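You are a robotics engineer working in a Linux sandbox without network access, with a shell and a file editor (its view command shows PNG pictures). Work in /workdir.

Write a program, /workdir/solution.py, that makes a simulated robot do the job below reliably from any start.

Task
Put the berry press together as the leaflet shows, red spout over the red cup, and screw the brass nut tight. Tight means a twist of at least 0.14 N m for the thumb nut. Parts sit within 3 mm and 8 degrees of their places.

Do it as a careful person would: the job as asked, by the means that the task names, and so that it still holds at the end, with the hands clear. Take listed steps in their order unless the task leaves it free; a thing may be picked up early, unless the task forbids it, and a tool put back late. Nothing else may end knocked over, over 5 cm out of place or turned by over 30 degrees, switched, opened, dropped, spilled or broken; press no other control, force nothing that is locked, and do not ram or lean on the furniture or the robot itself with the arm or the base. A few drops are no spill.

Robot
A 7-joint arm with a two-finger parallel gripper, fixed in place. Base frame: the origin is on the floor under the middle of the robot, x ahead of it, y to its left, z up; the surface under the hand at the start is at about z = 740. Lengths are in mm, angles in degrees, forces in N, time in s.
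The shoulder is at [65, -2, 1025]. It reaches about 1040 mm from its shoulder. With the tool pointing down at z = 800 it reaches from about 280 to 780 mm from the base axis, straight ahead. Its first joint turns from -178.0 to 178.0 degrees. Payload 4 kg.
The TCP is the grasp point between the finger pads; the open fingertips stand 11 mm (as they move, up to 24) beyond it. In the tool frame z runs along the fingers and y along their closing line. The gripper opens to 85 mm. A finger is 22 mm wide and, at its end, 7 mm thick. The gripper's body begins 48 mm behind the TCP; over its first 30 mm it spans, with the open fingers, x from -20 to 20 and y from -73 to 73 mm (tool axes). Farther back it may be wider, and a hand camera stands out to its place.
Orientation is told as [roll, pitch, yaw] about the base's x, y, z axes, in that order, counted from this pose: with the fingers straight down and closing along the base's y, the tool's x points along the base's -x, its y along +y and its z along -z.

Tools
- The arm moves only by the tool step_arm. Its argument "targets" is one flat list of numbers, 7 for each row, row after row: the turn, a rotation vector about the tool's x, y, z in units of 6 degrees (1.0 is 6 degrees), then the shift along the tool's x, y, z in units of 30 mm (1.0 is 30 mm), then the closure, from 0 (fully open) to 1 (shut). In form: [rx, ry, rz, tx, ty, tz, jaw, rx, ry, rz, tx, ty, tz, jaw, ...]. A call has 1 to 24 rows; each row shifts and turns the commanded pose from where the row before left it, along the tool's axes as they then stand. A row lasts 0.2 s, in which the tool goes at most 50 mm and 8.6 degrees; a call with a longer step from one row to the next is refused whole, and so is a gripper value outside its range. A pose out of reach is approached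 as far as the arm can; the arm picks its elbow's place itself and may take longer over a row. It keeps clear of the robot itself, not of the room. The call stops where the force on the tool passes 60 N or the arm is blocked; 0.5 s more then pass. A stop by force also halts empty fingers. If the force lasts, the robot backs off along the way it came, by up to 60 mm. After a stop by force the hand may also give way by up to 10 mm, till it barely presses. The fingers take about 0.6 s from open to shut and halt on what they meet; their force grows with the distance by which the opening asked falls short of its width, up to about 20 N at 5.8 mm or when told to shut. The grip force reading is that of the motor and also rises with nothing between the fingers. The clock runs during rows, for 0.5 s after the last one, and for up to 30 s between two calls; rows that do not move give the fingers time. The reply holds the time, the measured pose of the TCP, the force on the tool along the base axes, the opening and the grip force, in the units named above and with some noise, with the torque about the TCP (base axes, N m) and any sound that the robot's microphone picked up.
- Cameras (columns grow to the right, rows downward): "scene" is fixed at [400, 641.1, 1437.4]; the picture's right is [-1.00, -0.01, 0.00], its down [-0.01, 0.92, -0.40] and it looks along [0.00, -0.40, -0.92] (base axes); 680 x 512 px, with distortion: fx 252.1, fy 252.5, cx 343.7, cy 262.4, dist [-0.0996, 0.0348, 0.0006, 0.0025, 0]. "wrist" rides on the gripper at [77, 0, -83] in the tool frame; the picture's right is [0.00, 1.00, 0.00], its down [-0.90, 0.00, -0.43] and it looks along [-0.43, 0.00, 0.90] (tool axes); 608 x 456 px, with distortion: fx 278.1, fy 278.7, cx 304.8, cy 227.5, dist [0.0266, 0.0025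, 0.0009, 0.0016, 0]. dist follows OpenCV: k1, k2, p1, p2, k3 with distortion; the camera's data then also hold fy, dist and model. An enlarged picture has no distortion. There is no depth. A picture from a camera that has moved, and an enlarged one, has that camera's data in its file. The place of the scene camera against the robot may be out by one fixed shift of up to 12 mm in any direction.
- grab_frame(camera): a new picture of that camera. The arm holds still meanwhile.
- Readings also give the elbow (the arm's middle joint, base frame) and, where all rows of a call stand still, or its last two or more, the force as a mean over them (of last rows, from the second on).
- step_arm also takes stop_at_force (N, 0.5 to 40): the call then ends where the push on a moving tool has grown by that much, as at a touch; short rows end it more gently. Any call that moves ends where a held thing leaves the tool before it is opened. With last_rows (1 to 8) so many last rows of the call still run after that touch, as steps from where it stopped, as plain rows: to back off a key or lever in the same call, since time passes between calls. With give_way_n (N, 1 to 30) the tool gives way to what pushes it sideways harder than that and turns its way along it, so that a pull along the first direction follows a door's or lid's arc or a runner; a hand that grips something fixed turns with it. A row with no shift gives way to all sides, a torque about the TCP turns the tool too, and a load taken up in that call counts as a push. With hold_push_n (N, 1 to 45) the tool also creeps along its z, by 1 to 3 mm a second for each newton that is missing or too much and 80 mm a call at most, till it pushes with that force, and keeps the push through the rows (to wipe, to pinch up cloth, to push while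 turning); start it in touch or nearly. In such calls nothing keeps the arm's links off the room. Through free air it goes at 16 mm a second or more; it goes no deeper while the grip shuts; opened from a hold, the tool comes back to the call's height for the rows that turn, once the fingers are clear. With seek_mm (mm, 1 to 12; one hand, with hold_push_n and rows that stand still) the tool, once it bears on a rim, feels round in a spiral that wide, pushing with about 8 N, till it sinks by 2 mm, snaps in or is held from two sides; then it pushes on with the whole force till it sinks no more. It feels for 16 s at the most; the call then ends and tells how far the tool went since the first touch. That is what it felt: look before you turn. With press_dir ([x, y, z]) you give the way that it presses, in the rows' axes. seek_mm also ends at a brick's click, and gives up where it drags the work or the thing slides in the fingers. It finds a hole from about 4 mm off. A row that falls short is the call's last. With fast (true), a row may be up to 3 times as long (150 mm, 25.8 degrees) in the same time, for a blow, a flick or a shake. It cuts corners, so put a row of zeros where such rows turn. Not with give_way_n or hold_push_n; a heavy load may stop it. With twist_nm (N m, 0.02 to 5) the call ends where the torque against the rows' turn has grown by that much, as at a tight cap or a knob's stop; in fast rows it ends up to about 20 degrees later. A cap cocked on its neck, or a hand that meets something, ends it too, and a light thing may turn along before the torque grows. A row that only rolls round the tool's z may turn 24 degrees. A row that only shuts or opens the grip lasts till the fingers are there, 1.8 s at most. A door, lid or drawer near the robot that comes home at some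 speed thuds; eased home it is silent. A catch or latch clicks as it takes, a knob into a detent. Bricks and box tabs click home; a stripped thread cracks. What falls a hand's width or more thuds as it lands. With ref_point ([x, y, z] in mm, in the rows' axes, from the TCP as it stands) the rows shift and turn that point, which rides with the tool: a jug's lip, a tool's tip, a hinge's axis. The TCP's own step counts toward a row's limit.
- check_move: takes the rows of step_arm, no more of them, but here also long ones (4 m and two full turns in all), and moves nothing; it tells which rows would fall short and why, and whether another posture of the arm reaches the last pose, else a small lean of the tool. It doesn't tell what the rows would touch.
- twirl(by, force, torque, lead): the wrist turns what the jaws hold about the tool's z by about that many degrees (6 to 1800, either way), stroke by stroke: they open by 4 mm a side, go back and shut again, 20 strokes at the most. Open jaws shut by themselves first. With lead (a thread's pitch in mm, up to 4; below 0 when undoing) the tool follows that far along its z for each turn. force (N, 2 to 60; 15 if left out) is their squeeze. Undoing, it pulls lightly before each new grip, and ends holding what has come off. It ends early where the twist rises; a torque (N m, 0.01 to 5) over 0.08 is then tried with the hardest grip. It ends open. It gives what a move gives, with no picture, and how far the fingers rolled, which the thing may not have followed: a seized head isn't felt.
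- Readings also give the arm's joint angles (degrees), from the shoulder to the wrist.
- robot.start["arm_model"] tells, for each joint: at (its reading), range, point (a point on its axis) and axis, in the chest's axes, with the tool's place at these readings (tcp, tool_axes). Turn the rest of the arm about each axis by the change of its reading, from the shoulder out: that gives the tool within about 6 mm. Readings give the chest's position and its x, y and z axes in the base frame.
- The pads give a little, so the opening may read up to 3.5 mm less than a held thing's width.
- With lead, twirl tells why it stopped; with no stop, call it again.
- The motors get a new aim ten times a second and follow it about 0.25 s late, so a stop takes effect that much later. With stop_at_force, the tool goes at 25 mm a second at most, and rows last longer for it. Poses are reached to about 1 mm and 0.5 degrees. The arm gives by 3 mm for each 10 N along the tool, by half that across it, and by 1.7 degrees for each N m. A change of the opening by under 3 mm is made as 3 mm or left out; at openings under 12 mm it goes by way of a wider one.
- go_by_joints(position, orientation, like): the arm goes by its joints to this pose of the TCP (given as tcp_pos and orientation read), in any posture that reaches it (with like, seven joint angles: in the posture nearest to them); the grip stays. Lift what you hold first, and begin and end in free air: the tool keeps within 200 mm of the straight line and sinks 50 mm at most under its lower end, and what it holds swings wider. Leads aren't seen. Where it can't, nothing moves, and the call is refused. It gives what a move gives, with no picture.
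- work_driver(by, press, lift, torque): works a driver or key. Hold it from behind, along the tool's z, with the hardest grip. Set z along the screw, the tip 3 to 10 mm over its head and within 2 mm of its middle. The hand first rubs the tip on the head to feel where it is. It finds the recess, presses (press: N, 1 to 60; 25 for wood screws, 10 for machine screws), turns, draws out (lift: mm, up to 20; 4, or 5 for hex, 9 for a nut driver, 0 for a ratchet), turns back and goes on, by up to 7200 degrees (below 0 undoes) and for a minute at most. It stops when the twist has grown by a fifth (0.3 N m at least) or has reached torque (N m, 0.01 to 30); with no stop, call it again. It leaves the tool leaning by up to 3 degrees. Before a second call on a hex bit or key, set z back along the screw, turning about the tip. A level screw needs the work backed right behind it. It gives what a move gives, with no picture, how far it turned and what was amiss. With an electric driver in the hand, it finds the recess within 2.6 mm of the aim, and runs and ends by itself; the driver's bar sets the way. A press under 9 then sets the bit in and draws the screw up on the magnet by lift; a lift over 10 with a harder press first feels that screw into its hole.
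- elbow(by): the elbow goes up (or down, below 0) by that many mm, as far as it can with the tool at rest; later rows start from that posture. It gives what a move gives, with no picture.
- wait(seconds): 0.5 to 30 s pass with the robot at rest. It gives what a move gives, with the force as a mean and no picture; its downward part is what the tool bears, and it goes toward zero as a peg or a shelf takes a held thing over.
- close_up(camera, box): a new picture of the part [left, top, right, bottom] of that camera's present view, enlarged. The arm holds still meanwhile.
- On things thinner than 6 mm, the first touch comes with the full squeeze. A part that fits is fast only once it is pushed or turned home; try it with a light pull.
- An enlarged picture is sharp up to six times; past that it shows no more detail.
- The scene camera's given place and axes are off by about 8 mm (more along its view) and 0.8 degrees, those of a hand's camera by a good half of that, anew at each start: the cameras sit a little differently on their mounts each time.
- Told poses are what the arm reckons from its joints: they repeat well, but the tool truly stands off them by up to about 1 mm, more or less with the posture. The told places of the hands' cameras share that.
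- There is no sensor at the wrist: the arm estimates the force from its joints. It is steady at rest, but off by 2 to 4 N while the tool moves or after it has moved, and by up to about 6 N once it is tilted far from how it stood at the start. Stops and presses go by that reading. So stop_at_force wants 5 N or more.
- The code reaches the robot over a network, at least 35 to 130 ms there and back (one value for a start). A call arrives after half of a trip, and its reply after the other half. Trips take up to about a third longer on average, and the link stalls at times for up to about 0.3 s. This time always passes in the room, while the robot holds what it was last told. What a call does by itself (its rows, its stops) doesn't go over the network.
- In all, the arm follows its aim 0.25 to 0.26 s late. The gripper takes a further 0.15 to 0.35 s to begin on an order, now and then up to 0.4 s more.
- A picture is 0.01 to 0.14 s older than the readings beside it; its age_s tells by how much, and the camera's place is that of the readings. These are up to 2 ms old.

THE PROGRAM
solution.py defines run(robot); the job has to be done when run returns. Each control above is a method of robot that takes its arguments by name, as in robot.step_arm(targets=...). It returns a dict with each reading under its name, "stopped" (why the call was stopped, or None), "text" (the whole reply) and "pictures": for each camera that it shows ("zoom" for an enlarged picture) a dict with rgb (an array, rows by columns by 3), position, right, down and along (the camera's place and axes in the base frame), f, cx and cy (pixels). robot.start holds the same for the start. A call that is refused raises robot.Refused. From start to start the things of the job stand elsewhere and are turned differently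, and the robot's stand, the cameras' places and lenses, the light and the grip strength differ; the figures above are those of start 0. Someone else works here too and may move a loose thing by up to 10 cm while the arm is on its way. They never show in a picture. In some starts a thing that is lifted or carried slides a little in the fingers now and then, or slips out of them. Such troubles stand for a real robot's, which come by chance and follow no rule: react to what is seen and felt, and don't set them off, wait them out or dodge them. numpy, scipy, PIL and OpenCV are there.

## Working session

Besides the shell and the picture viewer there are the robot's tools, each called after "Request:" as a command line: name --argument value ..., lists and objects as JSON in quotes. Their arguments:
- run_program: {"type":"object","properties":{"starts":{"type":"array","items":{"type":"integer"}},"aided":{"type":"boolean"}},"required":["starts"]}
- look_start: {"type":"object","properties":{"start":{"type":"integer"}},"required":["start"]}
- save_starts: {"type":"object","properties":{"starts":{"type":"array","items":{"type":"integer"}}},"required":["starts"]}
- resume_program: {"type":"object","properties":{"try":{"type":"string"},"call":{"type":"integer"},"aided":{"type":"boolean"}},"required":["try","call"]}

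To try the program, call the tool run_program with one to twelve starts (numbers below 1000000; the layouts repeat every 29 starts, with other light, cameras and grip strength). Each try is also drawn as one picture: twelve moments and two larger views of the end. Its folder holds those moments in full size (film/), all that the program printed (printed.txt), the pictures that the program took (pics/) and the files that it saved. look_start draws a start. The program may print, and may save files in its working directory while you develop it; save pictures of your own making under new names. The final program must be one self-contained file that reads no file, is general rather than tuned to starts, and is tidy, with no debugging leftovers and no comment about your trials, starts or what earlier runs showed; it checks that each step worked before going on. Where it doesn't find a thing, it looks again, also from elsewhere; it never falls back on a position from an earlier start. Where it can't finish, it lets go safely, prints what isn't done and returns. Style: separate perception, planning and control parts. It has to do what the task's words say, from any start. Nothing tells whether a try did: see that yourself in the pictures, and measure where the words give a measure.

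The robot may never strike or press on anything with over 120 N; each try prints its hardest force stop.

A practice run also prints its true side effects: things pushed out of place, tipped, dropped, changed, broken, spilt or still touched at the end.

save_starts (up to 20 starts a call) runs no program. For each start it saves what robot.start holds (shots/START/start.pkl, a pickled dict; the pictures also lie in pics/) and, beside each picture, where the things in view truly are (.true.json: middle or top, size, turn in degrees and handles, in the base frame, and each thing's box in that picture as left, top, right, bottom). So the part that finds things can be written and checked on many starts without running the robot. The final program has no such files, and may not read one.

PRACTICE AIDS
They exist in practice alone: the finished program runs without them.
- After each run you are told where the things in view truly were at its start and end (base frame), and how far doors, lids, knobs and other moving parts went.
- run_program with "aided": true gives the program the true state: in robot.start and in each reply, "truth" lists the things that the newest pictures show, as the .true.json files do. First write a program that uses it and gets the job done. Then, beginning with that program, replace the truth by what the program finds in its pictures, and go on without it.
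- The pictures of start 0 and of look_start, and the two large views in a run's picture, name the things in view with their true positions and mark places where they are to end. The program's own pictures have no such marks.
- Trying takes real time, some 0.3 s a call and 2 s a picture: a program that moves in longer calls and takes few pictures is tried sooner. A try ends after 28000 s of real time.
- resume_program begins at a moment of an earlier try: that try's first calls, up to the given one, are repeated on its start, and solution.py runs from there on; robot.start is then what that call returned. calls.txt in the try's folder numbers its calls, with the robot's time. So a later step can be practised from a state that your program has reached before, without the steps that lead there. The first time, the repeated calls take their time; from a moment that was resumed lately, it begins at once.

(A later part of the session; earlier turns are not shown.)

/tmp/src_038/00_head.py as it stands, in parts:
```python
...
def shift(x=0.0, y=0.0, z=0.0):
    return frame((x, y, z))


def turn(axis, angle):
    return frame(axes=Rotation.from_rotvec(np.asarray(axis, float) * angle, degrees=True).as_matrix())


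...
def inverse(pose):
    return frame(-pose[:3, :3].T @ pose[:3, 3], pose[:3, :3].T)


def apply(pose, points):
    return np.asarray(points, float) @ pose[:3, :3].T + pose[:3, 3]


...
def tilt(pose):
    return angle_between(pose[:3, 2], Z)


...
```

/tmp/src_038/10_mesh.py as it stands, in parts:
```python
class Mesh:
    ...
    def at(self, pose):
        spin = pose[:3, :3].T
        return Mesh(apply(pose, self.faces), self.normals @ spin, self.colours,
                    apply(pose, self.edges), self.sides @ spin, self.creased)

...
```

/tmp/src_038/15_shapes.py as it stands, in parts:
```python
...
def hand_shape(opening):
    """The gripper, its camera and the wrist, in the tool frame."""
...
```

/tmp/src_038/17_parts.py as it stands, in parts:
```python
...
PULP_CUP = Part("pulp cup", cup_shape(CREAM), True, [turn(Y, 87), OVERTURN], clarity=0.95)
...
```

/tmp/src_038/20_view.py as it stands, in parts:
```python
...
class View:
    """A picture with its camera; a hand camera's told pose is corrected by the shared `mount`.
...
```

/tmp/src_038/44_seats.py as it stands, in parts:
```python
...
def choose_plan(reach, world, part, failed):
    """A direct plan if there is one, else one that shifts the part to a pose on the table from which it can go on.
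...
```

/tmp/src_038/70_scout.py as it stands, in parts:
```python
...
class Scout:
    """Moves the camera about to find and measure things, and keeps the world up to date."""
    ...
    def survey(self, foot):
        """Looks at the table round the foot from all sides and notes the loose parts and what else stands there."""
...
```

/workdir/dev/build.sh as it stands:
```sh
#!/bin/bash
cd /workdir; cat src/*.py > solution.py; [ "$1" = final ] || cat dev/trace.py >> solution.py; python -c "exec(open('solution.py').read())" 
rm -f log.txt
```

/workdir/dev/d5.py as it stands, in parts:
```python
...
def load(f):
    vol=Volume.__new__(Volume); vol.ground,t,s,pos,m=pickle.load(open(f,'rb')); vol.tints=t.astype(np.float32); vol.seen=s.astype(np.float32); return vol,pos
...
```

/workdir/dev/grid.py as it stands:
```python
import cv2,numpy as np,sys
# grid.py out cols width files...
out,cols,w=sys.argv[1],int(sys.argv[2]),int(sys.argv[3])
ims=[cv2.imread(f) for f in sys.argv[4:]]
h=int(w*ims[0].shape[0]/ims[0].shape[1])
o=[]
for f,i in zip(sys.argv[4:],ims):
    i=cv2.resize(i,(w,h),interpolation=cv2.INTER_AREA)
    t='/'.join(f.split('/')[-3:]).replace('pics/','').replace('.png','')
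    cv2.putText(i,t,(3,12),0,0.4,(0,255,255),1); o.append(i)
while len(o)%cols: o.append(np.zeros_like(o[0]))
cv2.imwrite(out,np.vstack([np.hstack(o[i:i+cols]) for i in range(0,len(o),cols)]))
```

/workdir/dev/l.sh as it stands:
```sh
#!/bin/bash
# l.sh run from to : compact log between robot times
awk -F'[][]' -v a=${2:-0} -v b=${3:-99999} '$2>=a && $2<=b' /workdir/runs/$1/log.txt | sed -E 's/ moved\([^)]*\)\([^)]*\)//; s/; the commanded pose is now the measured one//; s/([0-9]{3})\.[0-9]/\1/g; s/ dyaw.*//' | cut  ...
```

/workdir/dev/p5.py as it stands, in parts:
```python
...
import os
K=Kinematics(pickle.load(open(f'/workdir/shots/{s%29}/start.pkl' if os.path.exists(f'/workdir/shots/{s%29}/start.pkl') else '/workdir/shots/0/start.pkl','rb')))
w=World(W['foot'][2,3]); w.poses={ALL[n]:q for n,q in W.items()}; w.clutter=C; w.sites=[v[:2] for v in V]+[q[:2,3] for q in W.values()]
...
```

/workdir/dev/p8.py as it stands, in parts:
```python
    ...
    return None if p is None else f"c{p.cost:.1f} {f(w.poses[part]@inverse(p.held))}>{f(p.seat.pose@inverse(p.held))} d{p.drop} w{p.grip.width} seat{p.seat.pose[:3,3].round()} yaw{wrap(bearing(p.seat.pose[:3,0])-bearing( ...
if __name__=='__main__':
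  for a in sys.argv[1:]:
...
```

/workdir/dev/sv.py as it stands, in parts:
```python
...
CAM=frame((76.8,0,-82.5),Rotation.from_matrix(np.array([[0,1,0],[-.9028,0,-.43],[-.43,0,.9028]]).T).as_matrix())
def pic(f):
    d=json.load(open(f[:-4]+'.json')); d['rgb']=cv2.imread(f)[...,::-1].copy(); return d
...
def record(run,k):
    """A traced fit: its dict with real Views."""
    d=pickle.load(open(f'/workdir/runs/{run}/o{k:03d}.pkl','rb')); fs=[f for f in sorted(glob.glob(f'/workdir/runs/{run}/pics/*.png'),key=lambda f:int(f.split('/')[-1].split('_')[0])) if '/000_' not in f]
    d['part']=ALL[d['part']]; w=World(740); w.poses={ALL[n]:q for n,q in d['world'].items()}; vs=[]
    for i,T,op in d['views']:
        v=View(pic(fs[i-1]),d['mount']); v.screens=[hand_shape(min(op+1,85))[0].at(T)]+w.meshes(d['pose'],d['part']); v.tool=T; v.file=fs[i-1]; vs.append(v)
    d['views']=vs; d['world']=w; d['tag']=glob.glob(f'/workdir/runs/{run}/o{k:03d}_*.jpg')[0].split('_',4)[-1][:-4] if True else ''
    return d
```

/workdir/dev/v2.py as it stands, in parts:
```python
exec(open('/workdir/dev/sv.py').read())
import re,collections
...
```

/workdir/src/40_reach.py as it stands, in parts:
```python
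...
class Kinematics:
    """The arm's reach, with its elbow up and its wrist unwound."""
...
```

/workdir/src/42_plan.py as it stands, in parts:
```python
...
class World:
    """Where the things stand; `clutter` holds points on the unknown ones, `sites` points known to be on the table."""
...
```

Request:
resume_program --try "038_start23" --call 192 --aided true

```text
start 23: the program ran to its end; ended at 1382 s after 456 calls; force stops 0; side effects: none; picture: runs/041_start23/film.png
truly, at the start (base frame, mm): berry press foot middle [419.0, 593.0, 854.0], turned -44.0 degrees; pulp cup middle [277.0, 531.0, 769.0], turned 94.0 degrees; juice cup middle [325.0, 311.0, 769.0], turned 152.0 degrees; press bowl middle [288.0, 834.0, 773.0], turned -154.0 degrees; cone sieve middle [155.0, 658.0, 774.0], turned 86.0 degrees; auger middle [366.0, 399.0, 794.0], turned -64.0 degrees; hopper middle [567.0, 403.0, 755.0], turned -2.0 degrees; berry press crank middle [58.0, 597.0, 762.0], turned 128.0 degrees; thumb nut middle [417.0, 204.0, 749.0], turned 165.0 degrees; drying board middle [479.0, 263.0, 763.0], turned -45.0 degrees; egg box lid middle [630.0, -35.0, 814.0], turned to -0.0 degrees (shut 0.0, open 150.0); egg box middle [629.0, -35.0, 773.0], turned 145.0 degrees
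truly, at the end (base frame, mm): berry press foot middle [419.0, 593.0, 854.0], turned -44.0 degrees; pulp cup middle [355.0, 655.0, 785.0], turned 99.0 degrees; juice cup middle [485.0, 531.0, 785.0], turned 123.0 degrees; press bowl middle [419.0, 594.0, 857.0], turned -44.0 degrees; cone sieve middle [420.0, 593.0, 874.0], turned 6.0 degrees; auger middle [419.0, 593.0, 898.0], turned -110.0 degrees; hopper middle [419.0, 593.0, 916.0], turned -1.0 degrees; berry press crank middle [433.0, 634.0, 957.0], turned 70.0 degrees; thumb nut middle [419.0, 593.0, 964.0], turned -89.0 degrees; leaflet middle [577.0, 694.0, 873.0], turned -46.0 degrees; drying board middle [479.0, 263.0, 763.0], turned -45.0 degrees
truly, parts that move: egg box lid turns from 0 (shut) to 150 (open) degrees: -0 at the start, -0 to -0 on the way, -0 at the end
The press is put together and its nut is tight.
None 179
```

```bash
cd /workdir; W=150 dev/l.sh 041_start23 500 900 | grep -v detect | head -60
```

```text
[500] mount (1.84 -2.00 -6.01 -0.64 0.17 0.29)
[542] o1 inspect foot s0.68 c0.81 at(420 593 740) tilt 0.0 err(1.4 0.2 0.7) ttilt 0
[561]    go_by_joints (83 46 -29 52 63 98 -106) -> (64 28 -1 64 0 88 -5) (145 75.0) 5.9 
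[574] o2 inspect foot s0.70 c0.83 at(420 593 741) tilt 0.0 err(1.3 0.2 0.9) ttilt 0
[591] o3 inspect pulp cup s1.00 c0.67 at(356 655 756) tilt 0.1 err(0.7 0.2 0.4) ttilt 0
[605] o4 inspect juice cup s0.99 c0.97 at(486 530 756) tilt 0.2 err(1.3 -0.5 0.4) ttilt 0
[619] o5 inspect bowl s0.80 c0.98 at(158 758 786) tilt 89.5 err(1.5 0.4 0.2) ttilt 90
[619] PLAN bowl c8.2 106/84>84/45 d0 S6 play9 seat(254 428 740)
[639] o6 approach bowl s0.82 c0.82 at(155 758 787) tilt 89.5 err(-0.8 0.3 1.0) ttilt 90
[641] o7 approach bowl s0.85 c0.81 at(155 758 787) tilt 89.5 err(-0.7 0.3 1.0) ttilt 90
[644]   shut 7.2
[646] o8 watch bowl s0.78 c0.86 at(156 758 835) tilt 88.7 err(-1.3 0.6 0.3) ttilt 88
[657] o9 watch bowl s0.79 c0.89 at(258 425 788) tilt 3.6 err(-0.6 0.8 -0.6) ttilt 3
[679] o10 inspect bowl s0.99 c0.96 at(256 427 740) tilt 0.1 err(1.1 0.0 0.6) ttilt 0
[679] PLAN bowl c2.8 103/50>61/50 d0 S0 play9 seat(420 593 824)
[689] o11 approach bowl s1.05 c0.93 at(255 427 740) tilt 0.1 err(0.1 0.2 0.3) ttilt 0
[691] o12 approach bowl s1.06 c0.95 at(255 427 740) tilt 0.1 err(0.1 0.1 0.3) ttilt 0
[694]   shut 7.5
[696] o13 watch bowl s1.03 c1.00 at(254 429 791) tilt 0.9 err(0.0 -0.6 0.4) ttilt 1
[704] o14 sight rod s0.98 c0.76 at(419 593 740) tilt 0.0 err(0.2 0.4 -0.3) ttilt 0
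[704] o15 watch bowl s0.92 c0.99 at(500 572 986) tilt 7.5 err(-0.8 -0.3 1.1) ttilt 7
[708] o16 watch bowl s0.98 c0.99 at(418 593 961) tilt 0.1 err(-0.4 -0.4 1.2) ttilt 0
[710] o17 watch bowl s0.97 c0.99 at(418 593 947) tilt 0.2 err(-0.2 0.4 0.9) ttilt 0
[715] o18 watch bowl s0.96 c0.98 at(418 592 835) tilt 0.3 err(-0.2 0.6 1.3) ttilt 1
[717] o19 watch bowl s0.96 c0.96 at(419 593 824) tilt 0.1 err(-0.5 0.6 0.9) ttilt 0
[738] o20 inspect bowl s0.93 c0.97 at(421 593 824) tilt 0.5 err(0.8 0.3 0.9) ttilt 0
[754] o21 inspect sieve s0.96 c1.00 at(150 648 740) tilt 0.3 err(1.9 0.0 0.6) ttilt 0
[754] PLAN sieve c9.2 36/40>-31/40 d8 S0 play9 seat(420 593 840)
[764] o22 approach sieve s0.77 c0.99 at(149 648 740) tilt 0.3 err(0.6 0.1 0.1) ttilt 0
[766] o23 approach sieve s0.72 c1.00 at(149 648 740) tilt 0.3 err(0.2 0.4 0.1) ttilt 0
[769]   shut 6.0
[771] o24 watch sieve s0.98 c1.00 at(150 649 792) tilt 2.1 err(-0.8 0.3 1.3) ttilt 2
[783] o25 sight rod s0.91 c0.99 at(419 593 740) tilt 0.0 err(0.9 0.5 -0.3) ttilt 0
[783] o26 watch sieve s0.95 c1.00 at(407 518 989) tilt 0.2 err(0.4 -0.1 1.1) ttilt 0
[787] o27 watch sieve s0.93 c1.00 at(424 595 973) tilt 3.9 err(-0.0 0.6 1.2) ttilt 4
[788] o28 watch sieve s0.93 c1.00 at(419 593 959) tilt 0.1 err(-0.2 -0.1 1.7) ttilt 0
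[812] o29 inspect sieve s0.94 c0.93 at(421 593 840) tilt 0.5 err(0.9 0.3 0.7) ttilt 0
[822] o30 inspect auger s0.91 c0.82 at(367 398 738) tilt 0.3 err(1.7 -0.2 -1.4) ttilt 0
[822] PLAN auger c2.0 53/25>2/25 d0 S0 play12 seat(420 593 844)
[830] o31 approach auger s0.89 c0.78 at(367 398 740) tilt 0.3 err(0.9 -0.0 0.0) ttilt 0
[832] o32 approach auger s0.86 c0.77 at(366 398 740) tilt 0.3 err(0.7 0.2 0.0) ttilt 0
[836]   shut 21.5
[838] o33 watch auger s0.86 c0.76 at(366 400 789) tilt 0.3 err(0.1 0.9 -0.2) ttilt 0
[846] o34 sight rod s1.00 c1.00 at(420 593 740) tilt 0.0 err(1.4 0.2 -0.3) ttilt 0
[846] o35 watch auger s0.85 c0.77 at(397 554 990) tilt 0.2 err(0.4 0.8 0.1) ttilt 0
[849] o36 watch auger s0.85 c0.80 at(419 594 973) tilt 0.2 err(-0.1 0.2 -0.3) ttilt 0
[851] o37 watch auger s0.84 c0.82 at(420 593 960) tilt 0.2 err(0.1 0.6 0.1) ttilt 0
[872] o38 inspect auger s0.86 c0.57 at(420 592 843) tilt 0.2 err(1.4 -0.1 -0.4) ttilt 0
[889] o39 inspect hopper s0.95 c0.96 at(568 402 740) tilt 0.3 err(1.6 -0.7 0.9) ttilt 0
[889] PLAN hopper c0.1 48/37>28/37 d0 S0 play9 seat(420 593 901)
```

```bash
cd /workdir; dev/build.sh final; awk 'length>120' solution.py; cp solution.py /tmp/final_042.py; rm -rf /tmp/src_042; cp -r src /tmp/src_042
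```

```text
(no output)
```

Request:
run_program --starts '[200,201,202,203,204,205,206,207,208,209,210,211]'

```text
start 200: the program ran to its end; ended at 974 s after 481 calls; force stops 0; side effects: none; picture: runs/042_start200/film.png
truly, at the start (base frame, mm): berry press foot middle [379.0, 612.0, 854.0], turned -52.0 degrees; pulp cup middle [171.0, 557.0, 769.0], turned 36.0 degrees; juice cup middle [366.0, 419.0, 769.0], turned -167.0 degrees; press bowl middle [199.0, 746.0, 773.0], turned 43.0 degrees; cone sieve middle [94.0, 625.0, 774.0], turned 41.0 degrees; auger middle [405.0, 221.0, 794.0], turned -46.0 degrees; hopper middle [541.0, 410.0, 755.0], turned 131.0 degrees; berry press crank middle [287.0, 468.0, 762.0], turned -133.0 degrees; thumb nut middle [301.0, 297.0, 749.0], turned -150.0 degrees; egg box lid middle [594.0, 0.0, 814.0], turned to -0.0 degrees (shut 0.0, open 150.0); drying board middle [444.0, 298.0, 763.0], turned -45.0 degrees; egg box middle [594.0, 0.0, 773.0], turned 145.0 degrees
truly, at the end (base frame, mm): berry press foot middle [378.0, 612.0, 854.0], turned -51.0 degrees; pulp cup middle [323.0, 683.0, 785.0], turned -69.0 degrees; juice cup middle [435.0, 542.0, 785.0], turned 157.0 degrees; press bowl middle [378.0, 613.0, 857.0], turned -52.0 degrees; cone sieve middle [378.0, 612.0, 874.0], turned -56.0 degrees; auger middle [378.0, 612.0, 898.0], turned 37.0 degrees; hopper middle [378.0, 612.0, 916.0], turned 172.0 degrees; berry press crank middle [405.0, 578.0, 957.0], turned -53.0 degrees; thumb nut middle [378.0, 612.0, 964.0], turned 159.0 degrees; leaflet middle [511.0, 753.0, 873.0], turned -44.0 degrees; drying board middle [444.0, 298.0, 763.0], turned -45.0 degrees
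truly, parts that move: egg box lid turns from 0 (shut) to 150 (open) degrees: -0 at the start, -0 to -0 on the way, -0 at the end
The press is put together and its nut is tight.

start 201: the program ran to its end; ended at 976 s after 487 calls; force stops 0; side effects: none; picture: runs/042_start201/film.png
truly, at the start (base frame, mm): berry press foot middle [480.0, 469.0, 854.0], turned -60.0 degrees; pulp cup middle [324.0, 425.0, 769.0], turned -49.0 degrees; juice cup middle [631.0, 214.0, 769.0], turned -132.0 degrees; press bowl middle [324.0, 673.0, 773.0], turned 131.0 degrees; cone sieve middle [198.0, 525.0, 774.0], turned -136.0 degrees; auger middle [532.0, 237.0, 806.0], turned -107.0 degrees; hopper middle [693.0, 318.0, 755.0], turned 143.0 degrees; berry press crank middle [372.0, 303.0, 762.0], turned -86.0 degrees; thumb nut middle [544.0, 100.0, 749.0], turned -175.0 degrees
truly, at the end (base frame, mm): berry press foot middle [480.0, 469.0, 854.0], turned -60.0 degrees; pulp cup middle [435.0, 547.0, 785.0], turned -154.0 degrees; juice cup middle [526.0, 391.0, 785.0], turned -117.0 degrees; press bowl middle [479.0, 470.0, 857.0], turned -59.0 degrees; cone sieve middle [480.0, 469.0, 874.0], turned 164.0 degrees; auger middle [480.0, 469.0, 898.0], turned -46.0 degrees; hopper middle [480.0, 468.0, 916.0], turned 173.0 degrees; berry press crank middle [449.0, 439.0, 957.0], turned -136.0 degrees; thumb nut middle [480.0, 469.0, 964.0], turned -174.0 degrees; leaflet middle [656.0, 612.0, 873.0], turned -46.0 degrees; drying board middle [550.0, 192.0, 763.0], turned -45.0 degrees
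truly, parts that move: egg box lid turns from 0 (shut) to 150 (open) degrees: -0 at the start, -0 to -0 on the way, -0 at the end
The press is put together and its nut is tight.

start 202: the program ran to its end; ended at 568 s after 150 calls; force stops 0; side effects: none; picture: runs/042_start202/film.png
truly, at the start (base frame, mm): berry press foot middle [347.0, 496.0, 854.0], turned -38.0 degrees; pulp cup middle [257.0, 343.0, 769.0], turned -157.0 degrees; juice cup middle [161.0, 374.0, 769.0], turned -132.0 degrees; press bowl middle [221.0, 738.0, 773.0], turned 114.0 degrees; cone sieve middle [123.0, 641.0, 774.0], turned 137.0 degrees; auger middle [355.0, 174.0, 794.0], turned -117.0 degrees; hopper middle [550.0, 312.0, 755.0], turned 96.0 degrees; berry press crank middle [178.0, 466.0, 762.0], turned -28.0 degrees; thumb nut middle [288.0, 248.0, 749.0], turned 128.0 degrees; drying board middle [369.0, 258.0, 763.0], turned -47.0 degrees; leaflet middle [598.0, 604.0, 873.0], turned -45.0 degrees
truly, at the end (base frame, mm): berry press foot middle [347.0, 496.0, 854.0], turned -38.0 degrees; pulp cup middle [257.0, 343.0, 769.0], turned -157.0 degrees; juice cup middle [161.0, 374.0, 769.0], turned -132.0 degrees; press bowl middle [221.0, 738.0, 773.0], turned 114.0 degrees; cone sieve middle [123.0, 641.0, 774.0], turned 137.0 degrees; auger middle [355.0, 174.0, 794.0], turned -117.0 degrees; hopper middle [550.0, 312.0, 755.0], turned 96.0 degrees; berry press crank middle [178.0, 466.0, 762.0], turned -28.0 degrees; thumb nut middle [288.0, 248.0, 749.0], turned 128.0 degrees; drying board middle [369.0, 258.0, 763.0], turned -47.0 degrees
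truly, parts that move: egg box lid turns from 0 (shut) to 150 (open) degrees: -0 at the start, -0 to -0 on the way, -0 at the end
Not done: the pulp cup could not be fitted: there is no safe way to take hold of it. Still to fit: pulp cup, juice cup, bowl, sieve, auger, hopper, crank, nut; the nut is not known to be tight.

start 203: the program ran to its end; ended at 1059 s after 510 calls; force stops 0; side effects: none; picture: runs/042_start203/film.png
truly, at the start (base frame, mm): berry press foot middle [456.0, 532.0, 854.0], turned -40.0 degrees; pulp cup middle [252.0, 440.0, 769.0], turned -169.0 degrees; juice cup middle [422.0, 171.0, 769.0], turned -15.0 degrees; press bowl middle [239.0, 788.0, 773.0], turned 43.0 degrees; cone sieve middle [134.0, 593.0, 774.0], turned -71.0 degrees; auger middle [483.0, 274.0, 806.0], turned -42.0 degrees; hopper middle [627.0, 327.0, 755.0], turned -90.0 degrees; berry press crank middle [365.0, 348.0, 762.0], turned -113.0 degrees; thumb nut middle [581.0, 184.0, 749.0], turned 152.0 degrees; drying board middle [500.0, 260.0, 763.0], turned -42.0 degrees; egg box lid middle [665.0, -70.0, 814.0], turned to -0.0 degrees (shut 0.0, open 150.0)
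truly, at the end (base frame, mm): berry press foot middle [456.0, 532.0, 854.0], turned -40.0 degrees; pulp cup middle [387.0, 589.0, 785.0], turned -164.0 degrees; juice cup middle [525.0, 474.0, 785.0], turned -25.0 degrees; press bowl middle [455.0, 533.0, 857.0], turned -40.0 degrees; cone sieve middle [456.0, 532.0, 874.0], turned -173.0 degrees; auger middle [456.0, 533.0, 898.0], turned 36.0 degrees; hopper middle [456.0, 532.0, 916.0], turned -55.0 degrees; berry press crank middle [482.0, 498.0, 957.0], turned -54.0 degrees; thumb nut middle [456.0, 532.0, 964.0], turned -173.0 degrees; drying board middle [499.0, 260.0, 763.0], turned -41.0 degrees; leaflet middle [601.0, 673.0, 873.0], turned -44.0 degrees
truly, parts that move: egg box lid turns from 0 (shut) to 150 (open) degrees: -0 at the start, -0 to -0 on the way, -0 at the end
The press is put together and its nut is tight.

start 204: the program ran to its end; ended at 980 s after 486 calls; force stops 0; side effects: none; picture: runs/042_start204/film.png
truly, at the start (base frame, mm): berry press foot middle [477.0, 535.0, 854.0], turned -44.0 degrees; pulp cup middle [232.0, 539.0, 769.0], turned -141.0 degrees; juice cup middle [380.0, 417.0, 769.0], turned 91.0 degrees; press bowl middle [278.0, 785.0, 773.0], turned 53.0 degrees; cone sieve middle [167.0, 621.0, 774.0], turned 80.0 degrees; auger middle [480.0, 163.0, 794.0], turned 48.0 degrees; hopper middle [655.0, 371.0, 755.0], turned -143.0 degrees; berry press crank middle [313.0, 484.0, 762.0], turned 61.0 degrees; thumb nut middle [584.0, 300.0, 749.0], turned 130.0 degrees; drying board middle [520.0, 220.0, 763.0], turned -19.0 degrees; egg box lid middle [700.0, -35.0, 814.0], turned to -0.0 degrees (shut 0.0, open 150.0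); egg box middle [700.0, -36.0, 773.0], turned 145.0 degrees
truly, at the end (base frame, mm): berry press foot middle [477.0, 535.0, 854.0], turned -44.0 degrees; pulp cup middle [413.0, 599.0, 785.0], turned 115.0 degrees; juice cup middle [542.0, 473.0, 785.0], turned 62.0 degrees; press bowl middle [476.0, 536.0, 857.0], turned -44.0 degrees; cone sieve middle [478.0, 535.0, 874.0], turned 34.0 degrees; auger middle [477.0, 536.0, 898.0], turned 121.0 degrees; hopper middle [477.0, 535.0, 916.0], turned -113.0 degrees; berry press crank middle [500.0, 499.0, 957.0], turned -59.0 degrees; thumb nut middle [477.0, 535.0, 964.0], turned 146.0 degrees; leaflet middle [623.0, 685.0, 873.0], turned -48.0 degrees
truly, parts that move: egg box lid turns from 0 (shut) to 150 (open) degrees: -0 at the start, -0 to -0 on the way, -0 at the end
The press is put together and its nut is tight.

start 205: the program ran to its end; ended at 1008 s after 487 calls; force stops 0; side effects: none; picture: runs/042_start205/film.png
truly, at the start (base frame, mm): berry press foot middle [399.0, 472.0, 854.0], turned -47.0 degrees; pulp cup middle [306.0, 378.0, 769.0], turned -9.0 degrees; juice cup middle [404.0, 145.0, 769.0], turned -123.0 degrees; press bowl middle [216.0, 647.0, 773.0], turned 135.0 degrees; cone sieve middle [102.0, 519.0, 774.0], turned -33.0 degrees; auger middle [375.0, 291.0, 794.0], turned -170.0 degrees; hopper middle [573.0, 337.0, 755.0], turned -118.0 degrees; berry press crank middle [206.0, 365.0, 762.0], turned -36.0 degrees; thumb nut middle [624.0, 224.0, 749.0], turned 54.0 degrees; drying board middle [479.0, 192.0, 763.0], turned -45.0 degrees
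truly, at the end (base frame, mm): berry press foot middle [399.0, 472.0, 854.0], turned -47.0 degrees; pulp cup middle [338.0, 538.0, 785.0], turned 4.0 degrees; juice cup middle [460.0, 406.0, 785.0], turned -126.0 degrees; press bowl middle [397.0, 473.0, 857.0], turned -48.0 degrees; cone sieve middle [399.0, 472.0, 874.0], turned -110.0 degrees; auger middle [399.0, 472.0, 898.0], turned 156.0 degrees; hopper middle [399.0, 472.0, 916.0], turned -90.0 degrees; berry press crank middle [382.0, 432.0, 957.0], turned -114.0 degrees; thumb nut middle [399.0, 472.0, 964.0], turned 97.0 degrees; leaflet middle [549.0, 634.0, 873.0], turned -47.0 degrees; drying board middle [479.0, 192.0, 763.0], turned -45.0 degrees
truly, parts that move: egg box lid turns from 0 (shut) to 150 (open) degrees: -0 at the start, -0 to -0 on the way, -0 at the end
The press is put together and its nut is tight.

start 206: the program ran to its end; ended at 1053 s after 460 calls; force stops 0; side effects: bp nut on the floor; picture: runs/042_start206/film.png
truly, at the start (base frame, mm): berry press foot middle [476.0, 496.0, 854.0], turned -51.0 degrees; pulp cup middle [133.0, 539.0, 769.0], turned 93.0 degrees; juice cup middle [470.0, 152.0, 769.0], turned -120.0 degrees; press bowl middle [219.0, 724.0, 773.0], turned 54.0 degrees; cone sieve middle [63.0, 633.0, 774.0], turned 44.0 degrees; auger middle [359.0, 258.0, 794.0], turned -124.0 degrees; hopper middle [655.0, 338.0, 755.0], turned 118.0 degrees; berry press crank middle [256.0, 436.0, 762.0], turned -112.0 degrees; thumb nut middle [569.0, 166.0, 754.0], turned -45.0 degrees; egg box lid middle [665.0, -70.0, 814.0], turned to -0.0 degrees (shut 0.0, open 150.0); egg box middle [665.0, -71.0, 773.0], turned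 145.0 degrees; drying board middle [515.0, 228.0, 763.0], turned -45.0 degrees
truly, at the end (base frame, mm): berry press foot middle [476.0, 496.0, 854.0], turned -51.0 degrees; pulp cup middle [418.0, 566.0, 785.0], turned -4.0 degrees; juice cup middle [533.0, 427.0, 785.0], turned -126.0 degrees; press bowl middle [475.0, 497.0, 857.0], turned -50.0 degrees; cone sieve middle [476.0, 496.0, 874.0], turned -67.0 degrees; auger middle [476.0, 496.0, 898.0], turned 155.0 degrees; hopper middle [476.0, 496.0, 916.0], turned 158.0 degrees; berry press crank middle [457.0, 456.0, 957.0], turned -115.0 degrees; green hood middle [57.0, 750.0, 765.0], turned -45.0 degrees; orange screw ring middle [-10.0, 810.0, 750.0], turned -45.0 degrees; teat middle [-99.0, 849.0, 761.0], turned -45.0 degrees; orange feeding bottle middle [145.0, 831.0, 799.0], turned -45.0 degrees; green feeding bottle middle [82.0, 909.0, 799.0], turned -45.0 degrees; teat middle [-205.0, 962.0, 761.0], turned -45.0 degrees; bottle stand middle [-60.0, 993.0, 757.0], turned -45.0 degrees
truly, parts that move: egg box lid turns from 0 (shut) to 150 (open) degrees: -0 at the start, -0 to -0 on the way, -0 at the end
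Not done: the nut is nowhere to be seen. Still to fit: nut; the nut is not known to be tight.

start 207: the program ran to its end; ended at 1097 s after 517 calls; force stops 0; side effects: none; picture: runs/042_start207/film.png
truly, at the start (base frame, mm): berry press foot middle [746.0, 202.0, 854.0], turned -85.0 degrees; pulp cup middle [538.0, 359.0, 769.0], turned 171.0 degrees; juice cup middle [575.0, 81.0, 769.0], turned 68.0 degrees; press bowl middle [744.0, 470.0, 773.0], turned -118.0 degrees; cone sieve middle [548.0, 473.0, 774.0], turned -107.0 degrees; auger middle [497.0, -34.0, 794.0], turned 140.0 degrees; hopper middle [745.0, -36.0, 755.0], turned -149.0 degrees; berry press crank middle [603.0, 181.0, 762.0], turned -28.0 degrees; thumb nut middle [534.0, -114.0, 753.0], turned -109.0 degrees; drying board middle [575.0, -53.0, 763.0], turned -90.0 degrees
truly, at the end (base frame, mm): berry press foot middle [747.0, 202.0, 854.0], turned -85.0 degrees; pulp cup middle [740.0, 292.0, 785.0], turned 146.0 degrees; juice cup middle [756.0, 112.0, 785.0], turned 43.0 degrees; press bowl middle [747.0, 203.0, 857.0], turned -85.0 degrees; cone sieve middle [747.0, 201.0, 874.0], turned 168.0 degrees; auger middle [746.0, 202.0, 898.0], turned -157.0 degrees; hopper middle [747.0, 202.0, 916.0], turned -113.0 degrees; berry press crank middle [786.0, 219.0, 957.0], turned 23.0 degrees; thumb nut middle [747.0, 202.0, 964.0], turned 52.0 degrees; leaflet middle [941.0, 184.0, 873.0], turned -90.0 degrees; drying board middle [575.0, -53.0, 763.0], turned -90.0 degrees
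truly, parts that move: egg box lid turns from 0 (shut) to 150 (open) degrees: -0 at the start, -0 to -0 on the way, -0 at the end
The press is put together and its nut is tight.

start 208: the program ran to its end; ended at 1055 s after 509 calls; force stops 0; side effects: none; picture: runs/042_start208/film.png
truly, at the start (base frame, mm): berry press foot middle [341.0, 600.0, 854.0], turned -47.0 degrees; pulp cup middle [255.0, 504.0, 769.0], turned -27.0 degrees; juice cup middle [418.0, 239.0, 769.0], turned 107.0 degrees; press bowl middle [153.0, 774.0, 773.0], turned -22.0 degrees; cone sieve middle [124.0, 553.0, 774.0], turned -46.0 degrees; auger middle [209.0, 414.0, 794.0], turned -56.0 degrees; hopper middle [581.0, 452.0, 755.0], turned -54.0 degrees; berry press crank middle [324.0, 375.0, 762.0], turned -135.0 degrees; thumb nut middle [485.0, 366.0, 761.0], turned 84.0 degrees; green hood middle [-14.0, 820.0, 765.0], turned -45.0 degrees
truly, at the end (base frame, mm): berry press foot middle [340.0, 600.0, 854.0], turned -47.0 degrees; pulp cup middle [279.0, 667.0, 785.0], turned -44.0 degrees; juice cup middle [402.0, 535.0, 785.0], turned 90.0 degrees; press bowl middle [339.0, 601.0, 857.0], turned -47.0 degrees; cone sieve middle [340.0, 600.0, 874.0], turned -153.0 degrees; auger middle [340.0, 600.0, 898.0], turned 151.0 degrees; hopper middle [340.0, 600.0, 916.0], turned 4.0 degrees; berry press crank middle [378.0, 579.0, 957.0], turned -29.0 degrees; thumb nut middle [340.0, 600.0, 964.0], turned 110.0 degrees; drying board middle [473.0, 336.0, 763.0], turned -53.0 degrees; leaflet middle [452.0, 788.0, 873.0], turned -50.0 degrees
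truly, parts that move: egg box lid turns from 0 (shut) to 150 (open) degrees: -0 at the start, -0 to -0 on the way, -0 at the end
The press is put together and its nut is tight.

start 209: the program ran to its end; ended at 1153 s after 526 calls; force stops 0; side effects: none; picture: runs/042_start209/film.png
truly, at the start (base frame, mm): berry press foot middle [504.0, 439.0, 854.0], turned -56.0 degrees; pulp cup middle [388.0, 617.0, 769.0], turned 55.0 degrees; juice cup middle [431.0, 301.0, 769.0], turned 63.0 degrees; press bowl middle [293.0, 763.0, 773.0], turned -145.0 degrees; cone sieve middle [188.0, 560.0, 774.0], turned 61.0 degrees; auger middle [413.0, 245.0, 772.0], turned -132.0 degrees; hopper middle [666.0, 287.0, 755.0], turned 148.0 degrees; berry press crank middle [297.0, 407.0, 762.0], turned 44.0 degrees; thumb nut middle [530.0, 141.0, 752.0], turned 57.0 degrees; green hood middle [92.0, 714.0, 765.0], turned -45.0 degrees
truly, at the end (base frame, mm): berry press foot middle [504.0, 439.0, 854.0], turned -56.0 degrees; pulp cup middle [454.0, 512.0, 785.0], turned -1.0 degrees; juice cup middle [555.0, 363.0, 785.0], turned 37.0 degrees; press bowl middle [504.0, 439.0, 857.0], turned -56.0 degrees; cone sieve middle [504.0, 439.0, 874.0], turned 20.0 degrees; auger middle [504.0, 439.0, 898.0], turned 96.0 degrees; hopper middle [505.0, 439.0, 916.0], turned -179.0 degrees; berry press crank middle [547.0, 443.0, 957.0], turned 6.0 degrees; thumb nut middle [504.0, 439.0, 964.0], turned 7.0 degrees; leaflet middle [661.0, 587.0, 873.0], turned -50.0 degrees; drying board middle [516.0, 207.0, 763.0], turned -75.0 degrees
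truly, parts that move: egg box lid turns from 0 (shut) to 150 (open) degrees: -0 at the start, -0 to -0 on the way, -0 at the end
The press is put together and its nut is tight.

start 210: the program ran to its end; ended at 1225 s after 588 calls; force stops 0; side effects: none; picture: runs/042_start210/film.png
truly, at the start (base frame, mm): berry press foot middle [435.0, 513.0, 854.0], turned -45.0 degrees; pulp cup middle [163.0, 643.0, 769.0], turned -15.0 degrees; juice cup middle [359.0, 376.0, 769.0], turned 134.0 degrees; press bowl middle [260.0, 745.0, 773.0], turned 154.0 degrees; cone sieve middle [111.0, 503.0, 774.0], turned 102.0 degrees; auger middle [450.0, 168.0, 794.0], turned 146.0 degrees; hopper middle [586.0, 326.0, 755.0], turned -147.0 degrees; berry press crank middle [262.0, 475.0, 762.0], turned 173.0 degrees; thumb nut middle [609.0, 206.0, 749.0], turned -83.0 degrees; green hood middle [57.0, 750.0, 765.0], turned -45.0 degrees
truly, at the end (base frame, mm): berry press foot middle [435.0, 513.0, 854.0], turned -45.0 degrees; pulp cup middle [371.0, 576.0, 785.0], turned -90.0 degrees; juice cup middle [498.0, 448.0, 785.0], turned -149.0 degrees; press bowl middle [434.0, 513.0, 857.0], turned -45.0 degrees; cone sieve middle [435.0, 512.0, 874.0], turned 12.0 degrees; auger middle [435.0, 513.0, 898.0], turned -124.0 degrees; hopper middle [436.0, 513.0, 916.0], turned -145.0 degrees; berry press crank middle [412.0, 477.0, 957.0], turned -124.0 degrees; thumb nut middle [435.0, 513.0, 964.0], turned -37.0 degrees; leaflet middle [608.0, 618.0, 873.0], turned -46.0 degrees; drying board middle [499.0, 210.0, 763.0], turned -40.0 degrees
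truly, parts that move: egg box lid turns from 0 (shut) to 150 (open) degrees: -0 at the start, -0 to -0 on the way, -0 at the end
The press is put together and its nut is tight.

start 211: the program ran to its end; ended at 809 s after 333 calls; force stops 0; side effects: none; picture: runs/042_start211/film.png
truly, at the start (base frame, mm): berry press foot middle [489.0, 529.0, 854.0], turned -46.0 degrees; pulp cup middle [228.0, 595.0, 769.0], turned -37.0 degrees; juice cup middle [341.0, 389.0, 769.0], turned -130.0 degrees; press bowl middle [289.0, 704.0, 773.0], turned -28.0 degrees; cone sieve middle [294.0, 512.0, 774.0], turned 51.0 degrees; auger middle [595.0, 150.0, 763.0], turned 92.0 degrees; hopper middle [651.0, 344.0, 755.0], turned -3.0 degrees; berry press crank middle [430.0, 346.0, 762.0], turned 86.0 degrees; thumb nut middle [503.0, 157.0, 749.0], turned -177.0 degrees; drying board middle [529.0, 273.0, 763.0], turned -49.0 degrees
truly, at the end (base frame, mm): berry press foot middle [489.0, 529.0, 854.0], turned -46.0 degrees; pulp cup middle [426.0, 594.0, 785.0], turned -68.0 degrees; juice cup middle [551.0, 464.0, 785.0], turned -160.0 degrees; press bowl middle [487.0, 530.0, 857.0], turned -46.0 degrees; cone sieve middle [488.0, 529.0, 874.0], turned 22.0 degrees; auger middle [489.0, 529.0, 911.0], turned 107.0 degrees; hopper middle [651.0, 344.0, 755.0], turned -3.0 degrees; berry press crank middle [430.0, 346.0, 762.0], turned 86.0 degrees; thumb nut middle [503.0, 157.0, 749.0], turned -177.0 degrees; drying board middle [529.0, 273.0, 763.0], turned -49.0 degrees; leaflet middle [630.0, 681.0, 873.0], turned -39.0 degrees
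truly, parts that move: egg box lid turns from 0 (shut) to 150 (open) degrees: -0 at the start, -0 to -0 on the way, -0 at the end
Not done: the foot is nowhere to be seen. Still to fit: auger, hopper, crank, nut; the nut is not known to be tight.
```

```bash
cd /workdir; for s in 202 206 211; do echo $s; ls runs/042_start$s/pics | grep png | sed 's/_wrist.png/w/; s/_zoom.png//' | tr '\n' ' '; echo; done; P=runs/042_start202/pics; python dev/grid.py view/a.jpg 5 360 $(ls $P/*.png | sed -n 3,22p)
```

```text
202
000_scene.png 000w 005w 009w 013w 017w 021w 025w 029w 033w 036w 040 044 048 052 056 060 064 068 072 075 080 083 087 090 094 097 101 104 108 111 115 118 122 125 129 132 136 139 143 146 150 153 157 160 163 167 170 173 177 180 
206
000_scene.png 000w 004w 008w 012w 016w 020w 024w 028w 032w 036w 039w 043w 047 051 055 059 065 072 076 080w 083w 087w 090 094 099 101 106 111 114 116 125 128 132 135 141 143 147 152 155 157 166 169 173 177 182 184 189 193 194 198 200 202 204 213 216 219 222 228 230 234 239 240 243 245 254 257 260 263 269 271 275 279 280 283 286 294 297 301 304 310 312 316 321 322 325 327 329 331 339 343 346 349 353 358 363 365 369 373 374 377 379 388 391 394 397 403 405 409 418 421 425w 428w 432w 436 441 444 448 453w 456w 459w 462w 465w 468w 472w 475w 478 481 484 489 492 496 499 502 506 
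211
000_scene.png 000w 004w 008w 012w 016w 020w 024w 028w 031w 035w 039 043 047 051 057 059 064 069 072 074 084 087 091 095 101 103 107 112 115 117 126 130 134 138 145 147 152 156 157 160 162 165 167 176 179 182 186 191 194 198 202 203 206 209 217 221 224 228 234 236 241 247 250 252 263 268 272 277 281 284 288w 292w 296w 300 304 308 312 316w 320w 323w 326w 329w 332w 336w 339w 343 347 351 355 358 362 367 370 373 376 
```

View /workdir/view/a.jpg

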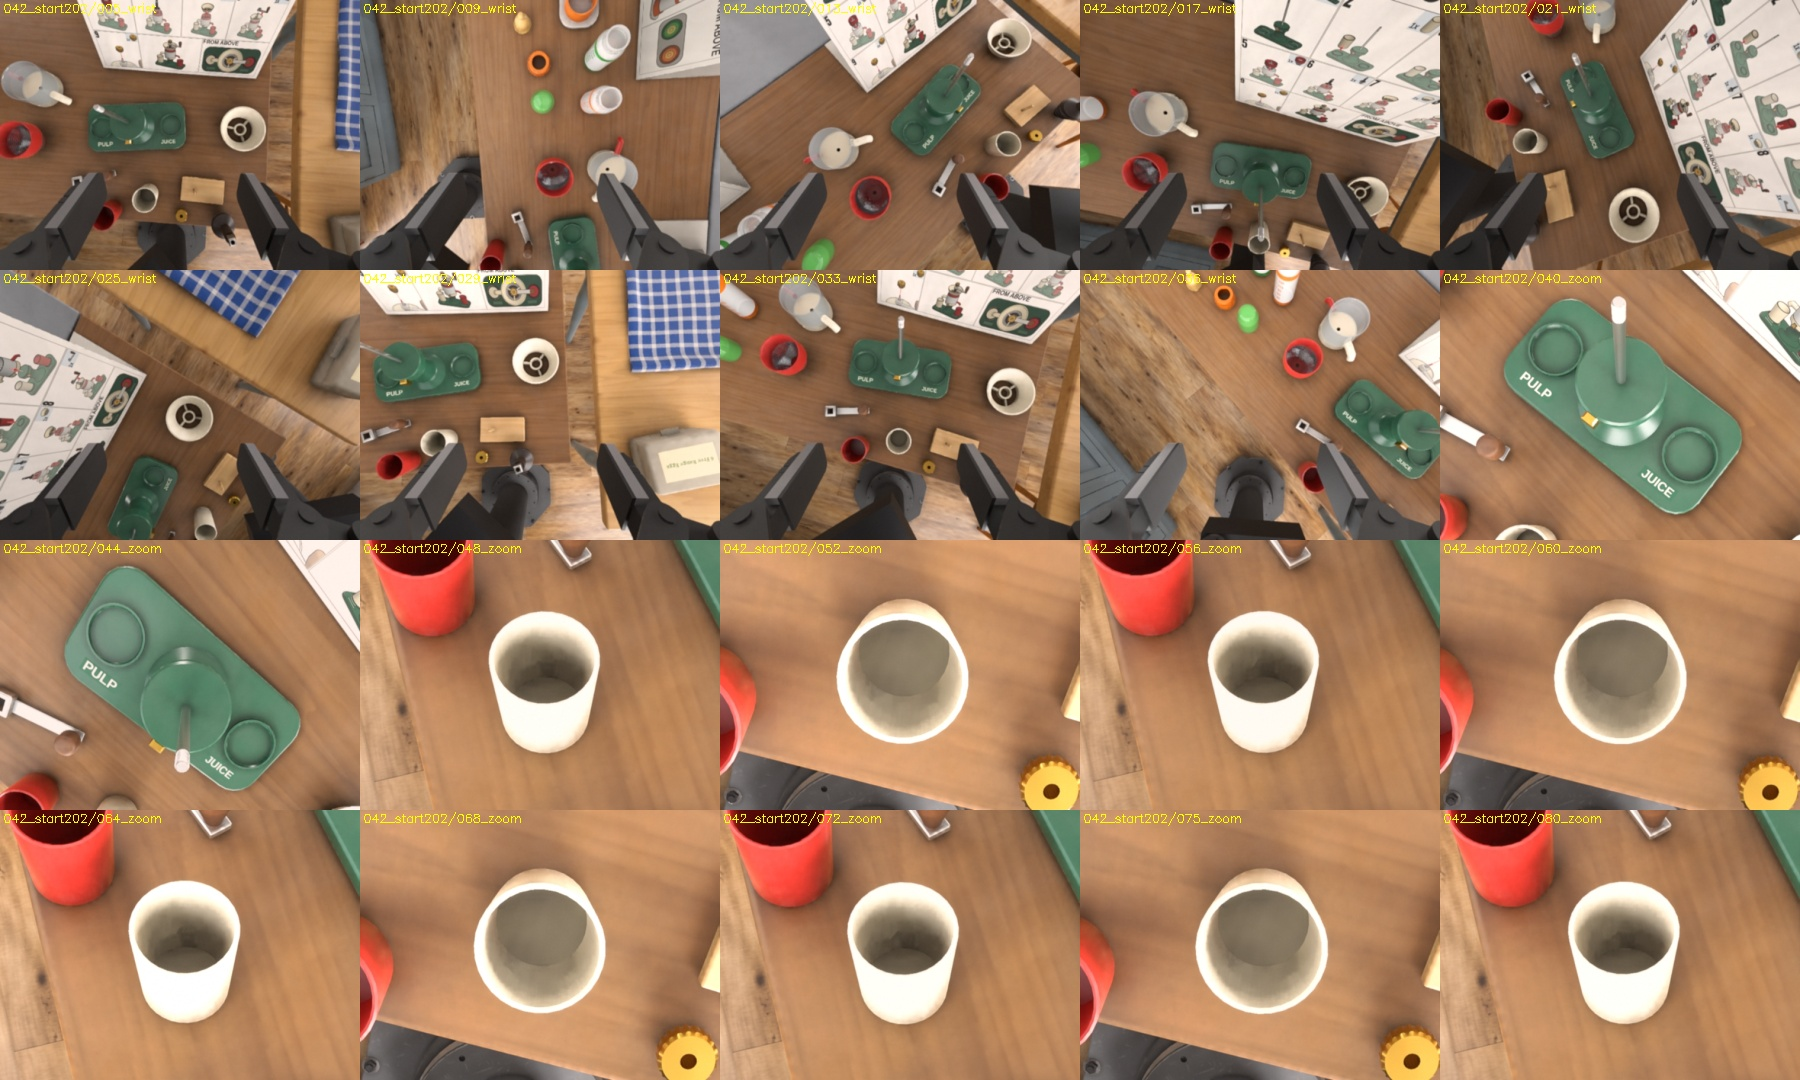

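```bash
cd /workdir; cat > /tmp/s202.py <<'E'
import sys
exec(open('/workdir/dev/sv.py').read())
exec(open('/workdir/src/60_arm.py').read()); exec(open('/workdir/src/70_scout.py').read())
def replay(run,foot,nums,reach,world=None,mount=None):
    R=f'/workdir/runs/{run}/pics/'
    sc=Scout.__new__(Scout); sc.reach=reach; sc.world=world or World(740.); sc.sightings={}; sc.confirmed=set()
    class E: pass
    sc.eyes=E(); sc.eyes.mount=np.eye(4) if mount is None else mount; sc.eyes.camera=CAM
    def wide(stations):
        for n in nums:
            v=View(pic(R+f'{n:03d}_wrist.png'),sc.eyes.mount); v.screens=[hand_shape(85)[0].at(v.told@inverse(CAM))]; yield v
    sc.wide_views=wide
    sc.survey(foot); return sc
reach=Kinematics(pickle.load(open('/workdir/shots/0/start.pkl','rb')))
if __name__=='__main__':
    sc=replay('042_start202',shift(347,496,740)@turn(Z,-38),(9,13,17,21,25,29,33,36),reach)
    for p,fs in sc.sightings.items(): print(p.name,p in sc.confirmed,[f'{f.quality:.2f}{apply(f.pose,p.middle).round()} t{tilt(f.pose):.0f}' for f in fs[:3]])
    print({p.name:q[:3,3].round() for p,q in sc.world.poses.items()})
    pickle.dump(({p.name:q for p,q in sc.world.poses.items()},sc.world.clutter,sc.world.sites,sc.eyes.mount),open('/tmp/w202.pkl','wb'))
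    print(choose_plan(reach,sc.world,PULP_CUP,[]))
E
time python /tmp/s202.py; P=runs/042_start206/pics; python dev/grid.py view/a.jpg 5 360 $P/{388,391,394,397,403,405,409,418,421}_zoom.png $P/425_wrist.png;  P=runs/042_start211/pics; python dev/grid.py view/b.jpg 6 300 $P/{221,224,228,234,236,241,247,250,252,263,268,272,277,281,284,300,304,308,312,343,347,351,355,358}_zoom.png
```

```text
foot True ['0.74[347. 497. 855.] t0', '0.24[414. 443. 854.] t0', '0.24[297. 535. 856.] t0']
pulp cup True ['0.74[257. 344. 770.] t0', '0.53[635. 464. 768.] t0', '0.52[ 74. 832. 788.] t180']
juice cup True ['0.70[161. 375. 766.] t0', '0.41[137. 646. 784.] t180', '0.38[122. 651. 763.] t0']
bowl True ['0.73[221. 738. 775.] t0', '0.32[545. 302. 751.] t0', '0.23[577. -46. 778.] t0']
sieve True ['0.81[122. 642. 773.] t0', '0.29[149. 368. 760.] t90', '0.22[166. 392. 774.] t0']
auger False ['0.40[259. 345. 812.] t0', '0.40[354. 148. 756.] t67', '0.38[527. 575. 783.] t0']
hopper True ['0.82[551. 312. 755.] t0', '0.35[679. 460. 732.] t0', '0.26[218. 746. 772.] t58']
crank True ['0.84[178. 466. 763.] t0', '0.48[650. 430. 763.] t0', '0.46[488. 589. 763.] t0']
nut True ['0.77[288. 249. 748.] t0', '0.35[-82. 811. 753.] t0', '0.32[-173.  851.  746.] t0']
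{'foot': array([347., 497., 740.]), 'pulp cup': array([257., 344., 740.]), 'juice cup': array([161., 375., 740.]), 'bowl': array([221., 739., 740.]), 'sieve': array([122., 642., 740.]), 'auger': array([259., 345., 758.]), 'hopper': array([551., 312., 740.]), 'crank': array([141., 486., 740.]), 'nut': array([288., 249., 740.]), 'drying board': array([370., 259., 740.])}
None
real	1m59.999s
user	1m59.914s
sys	0m2.589s
```

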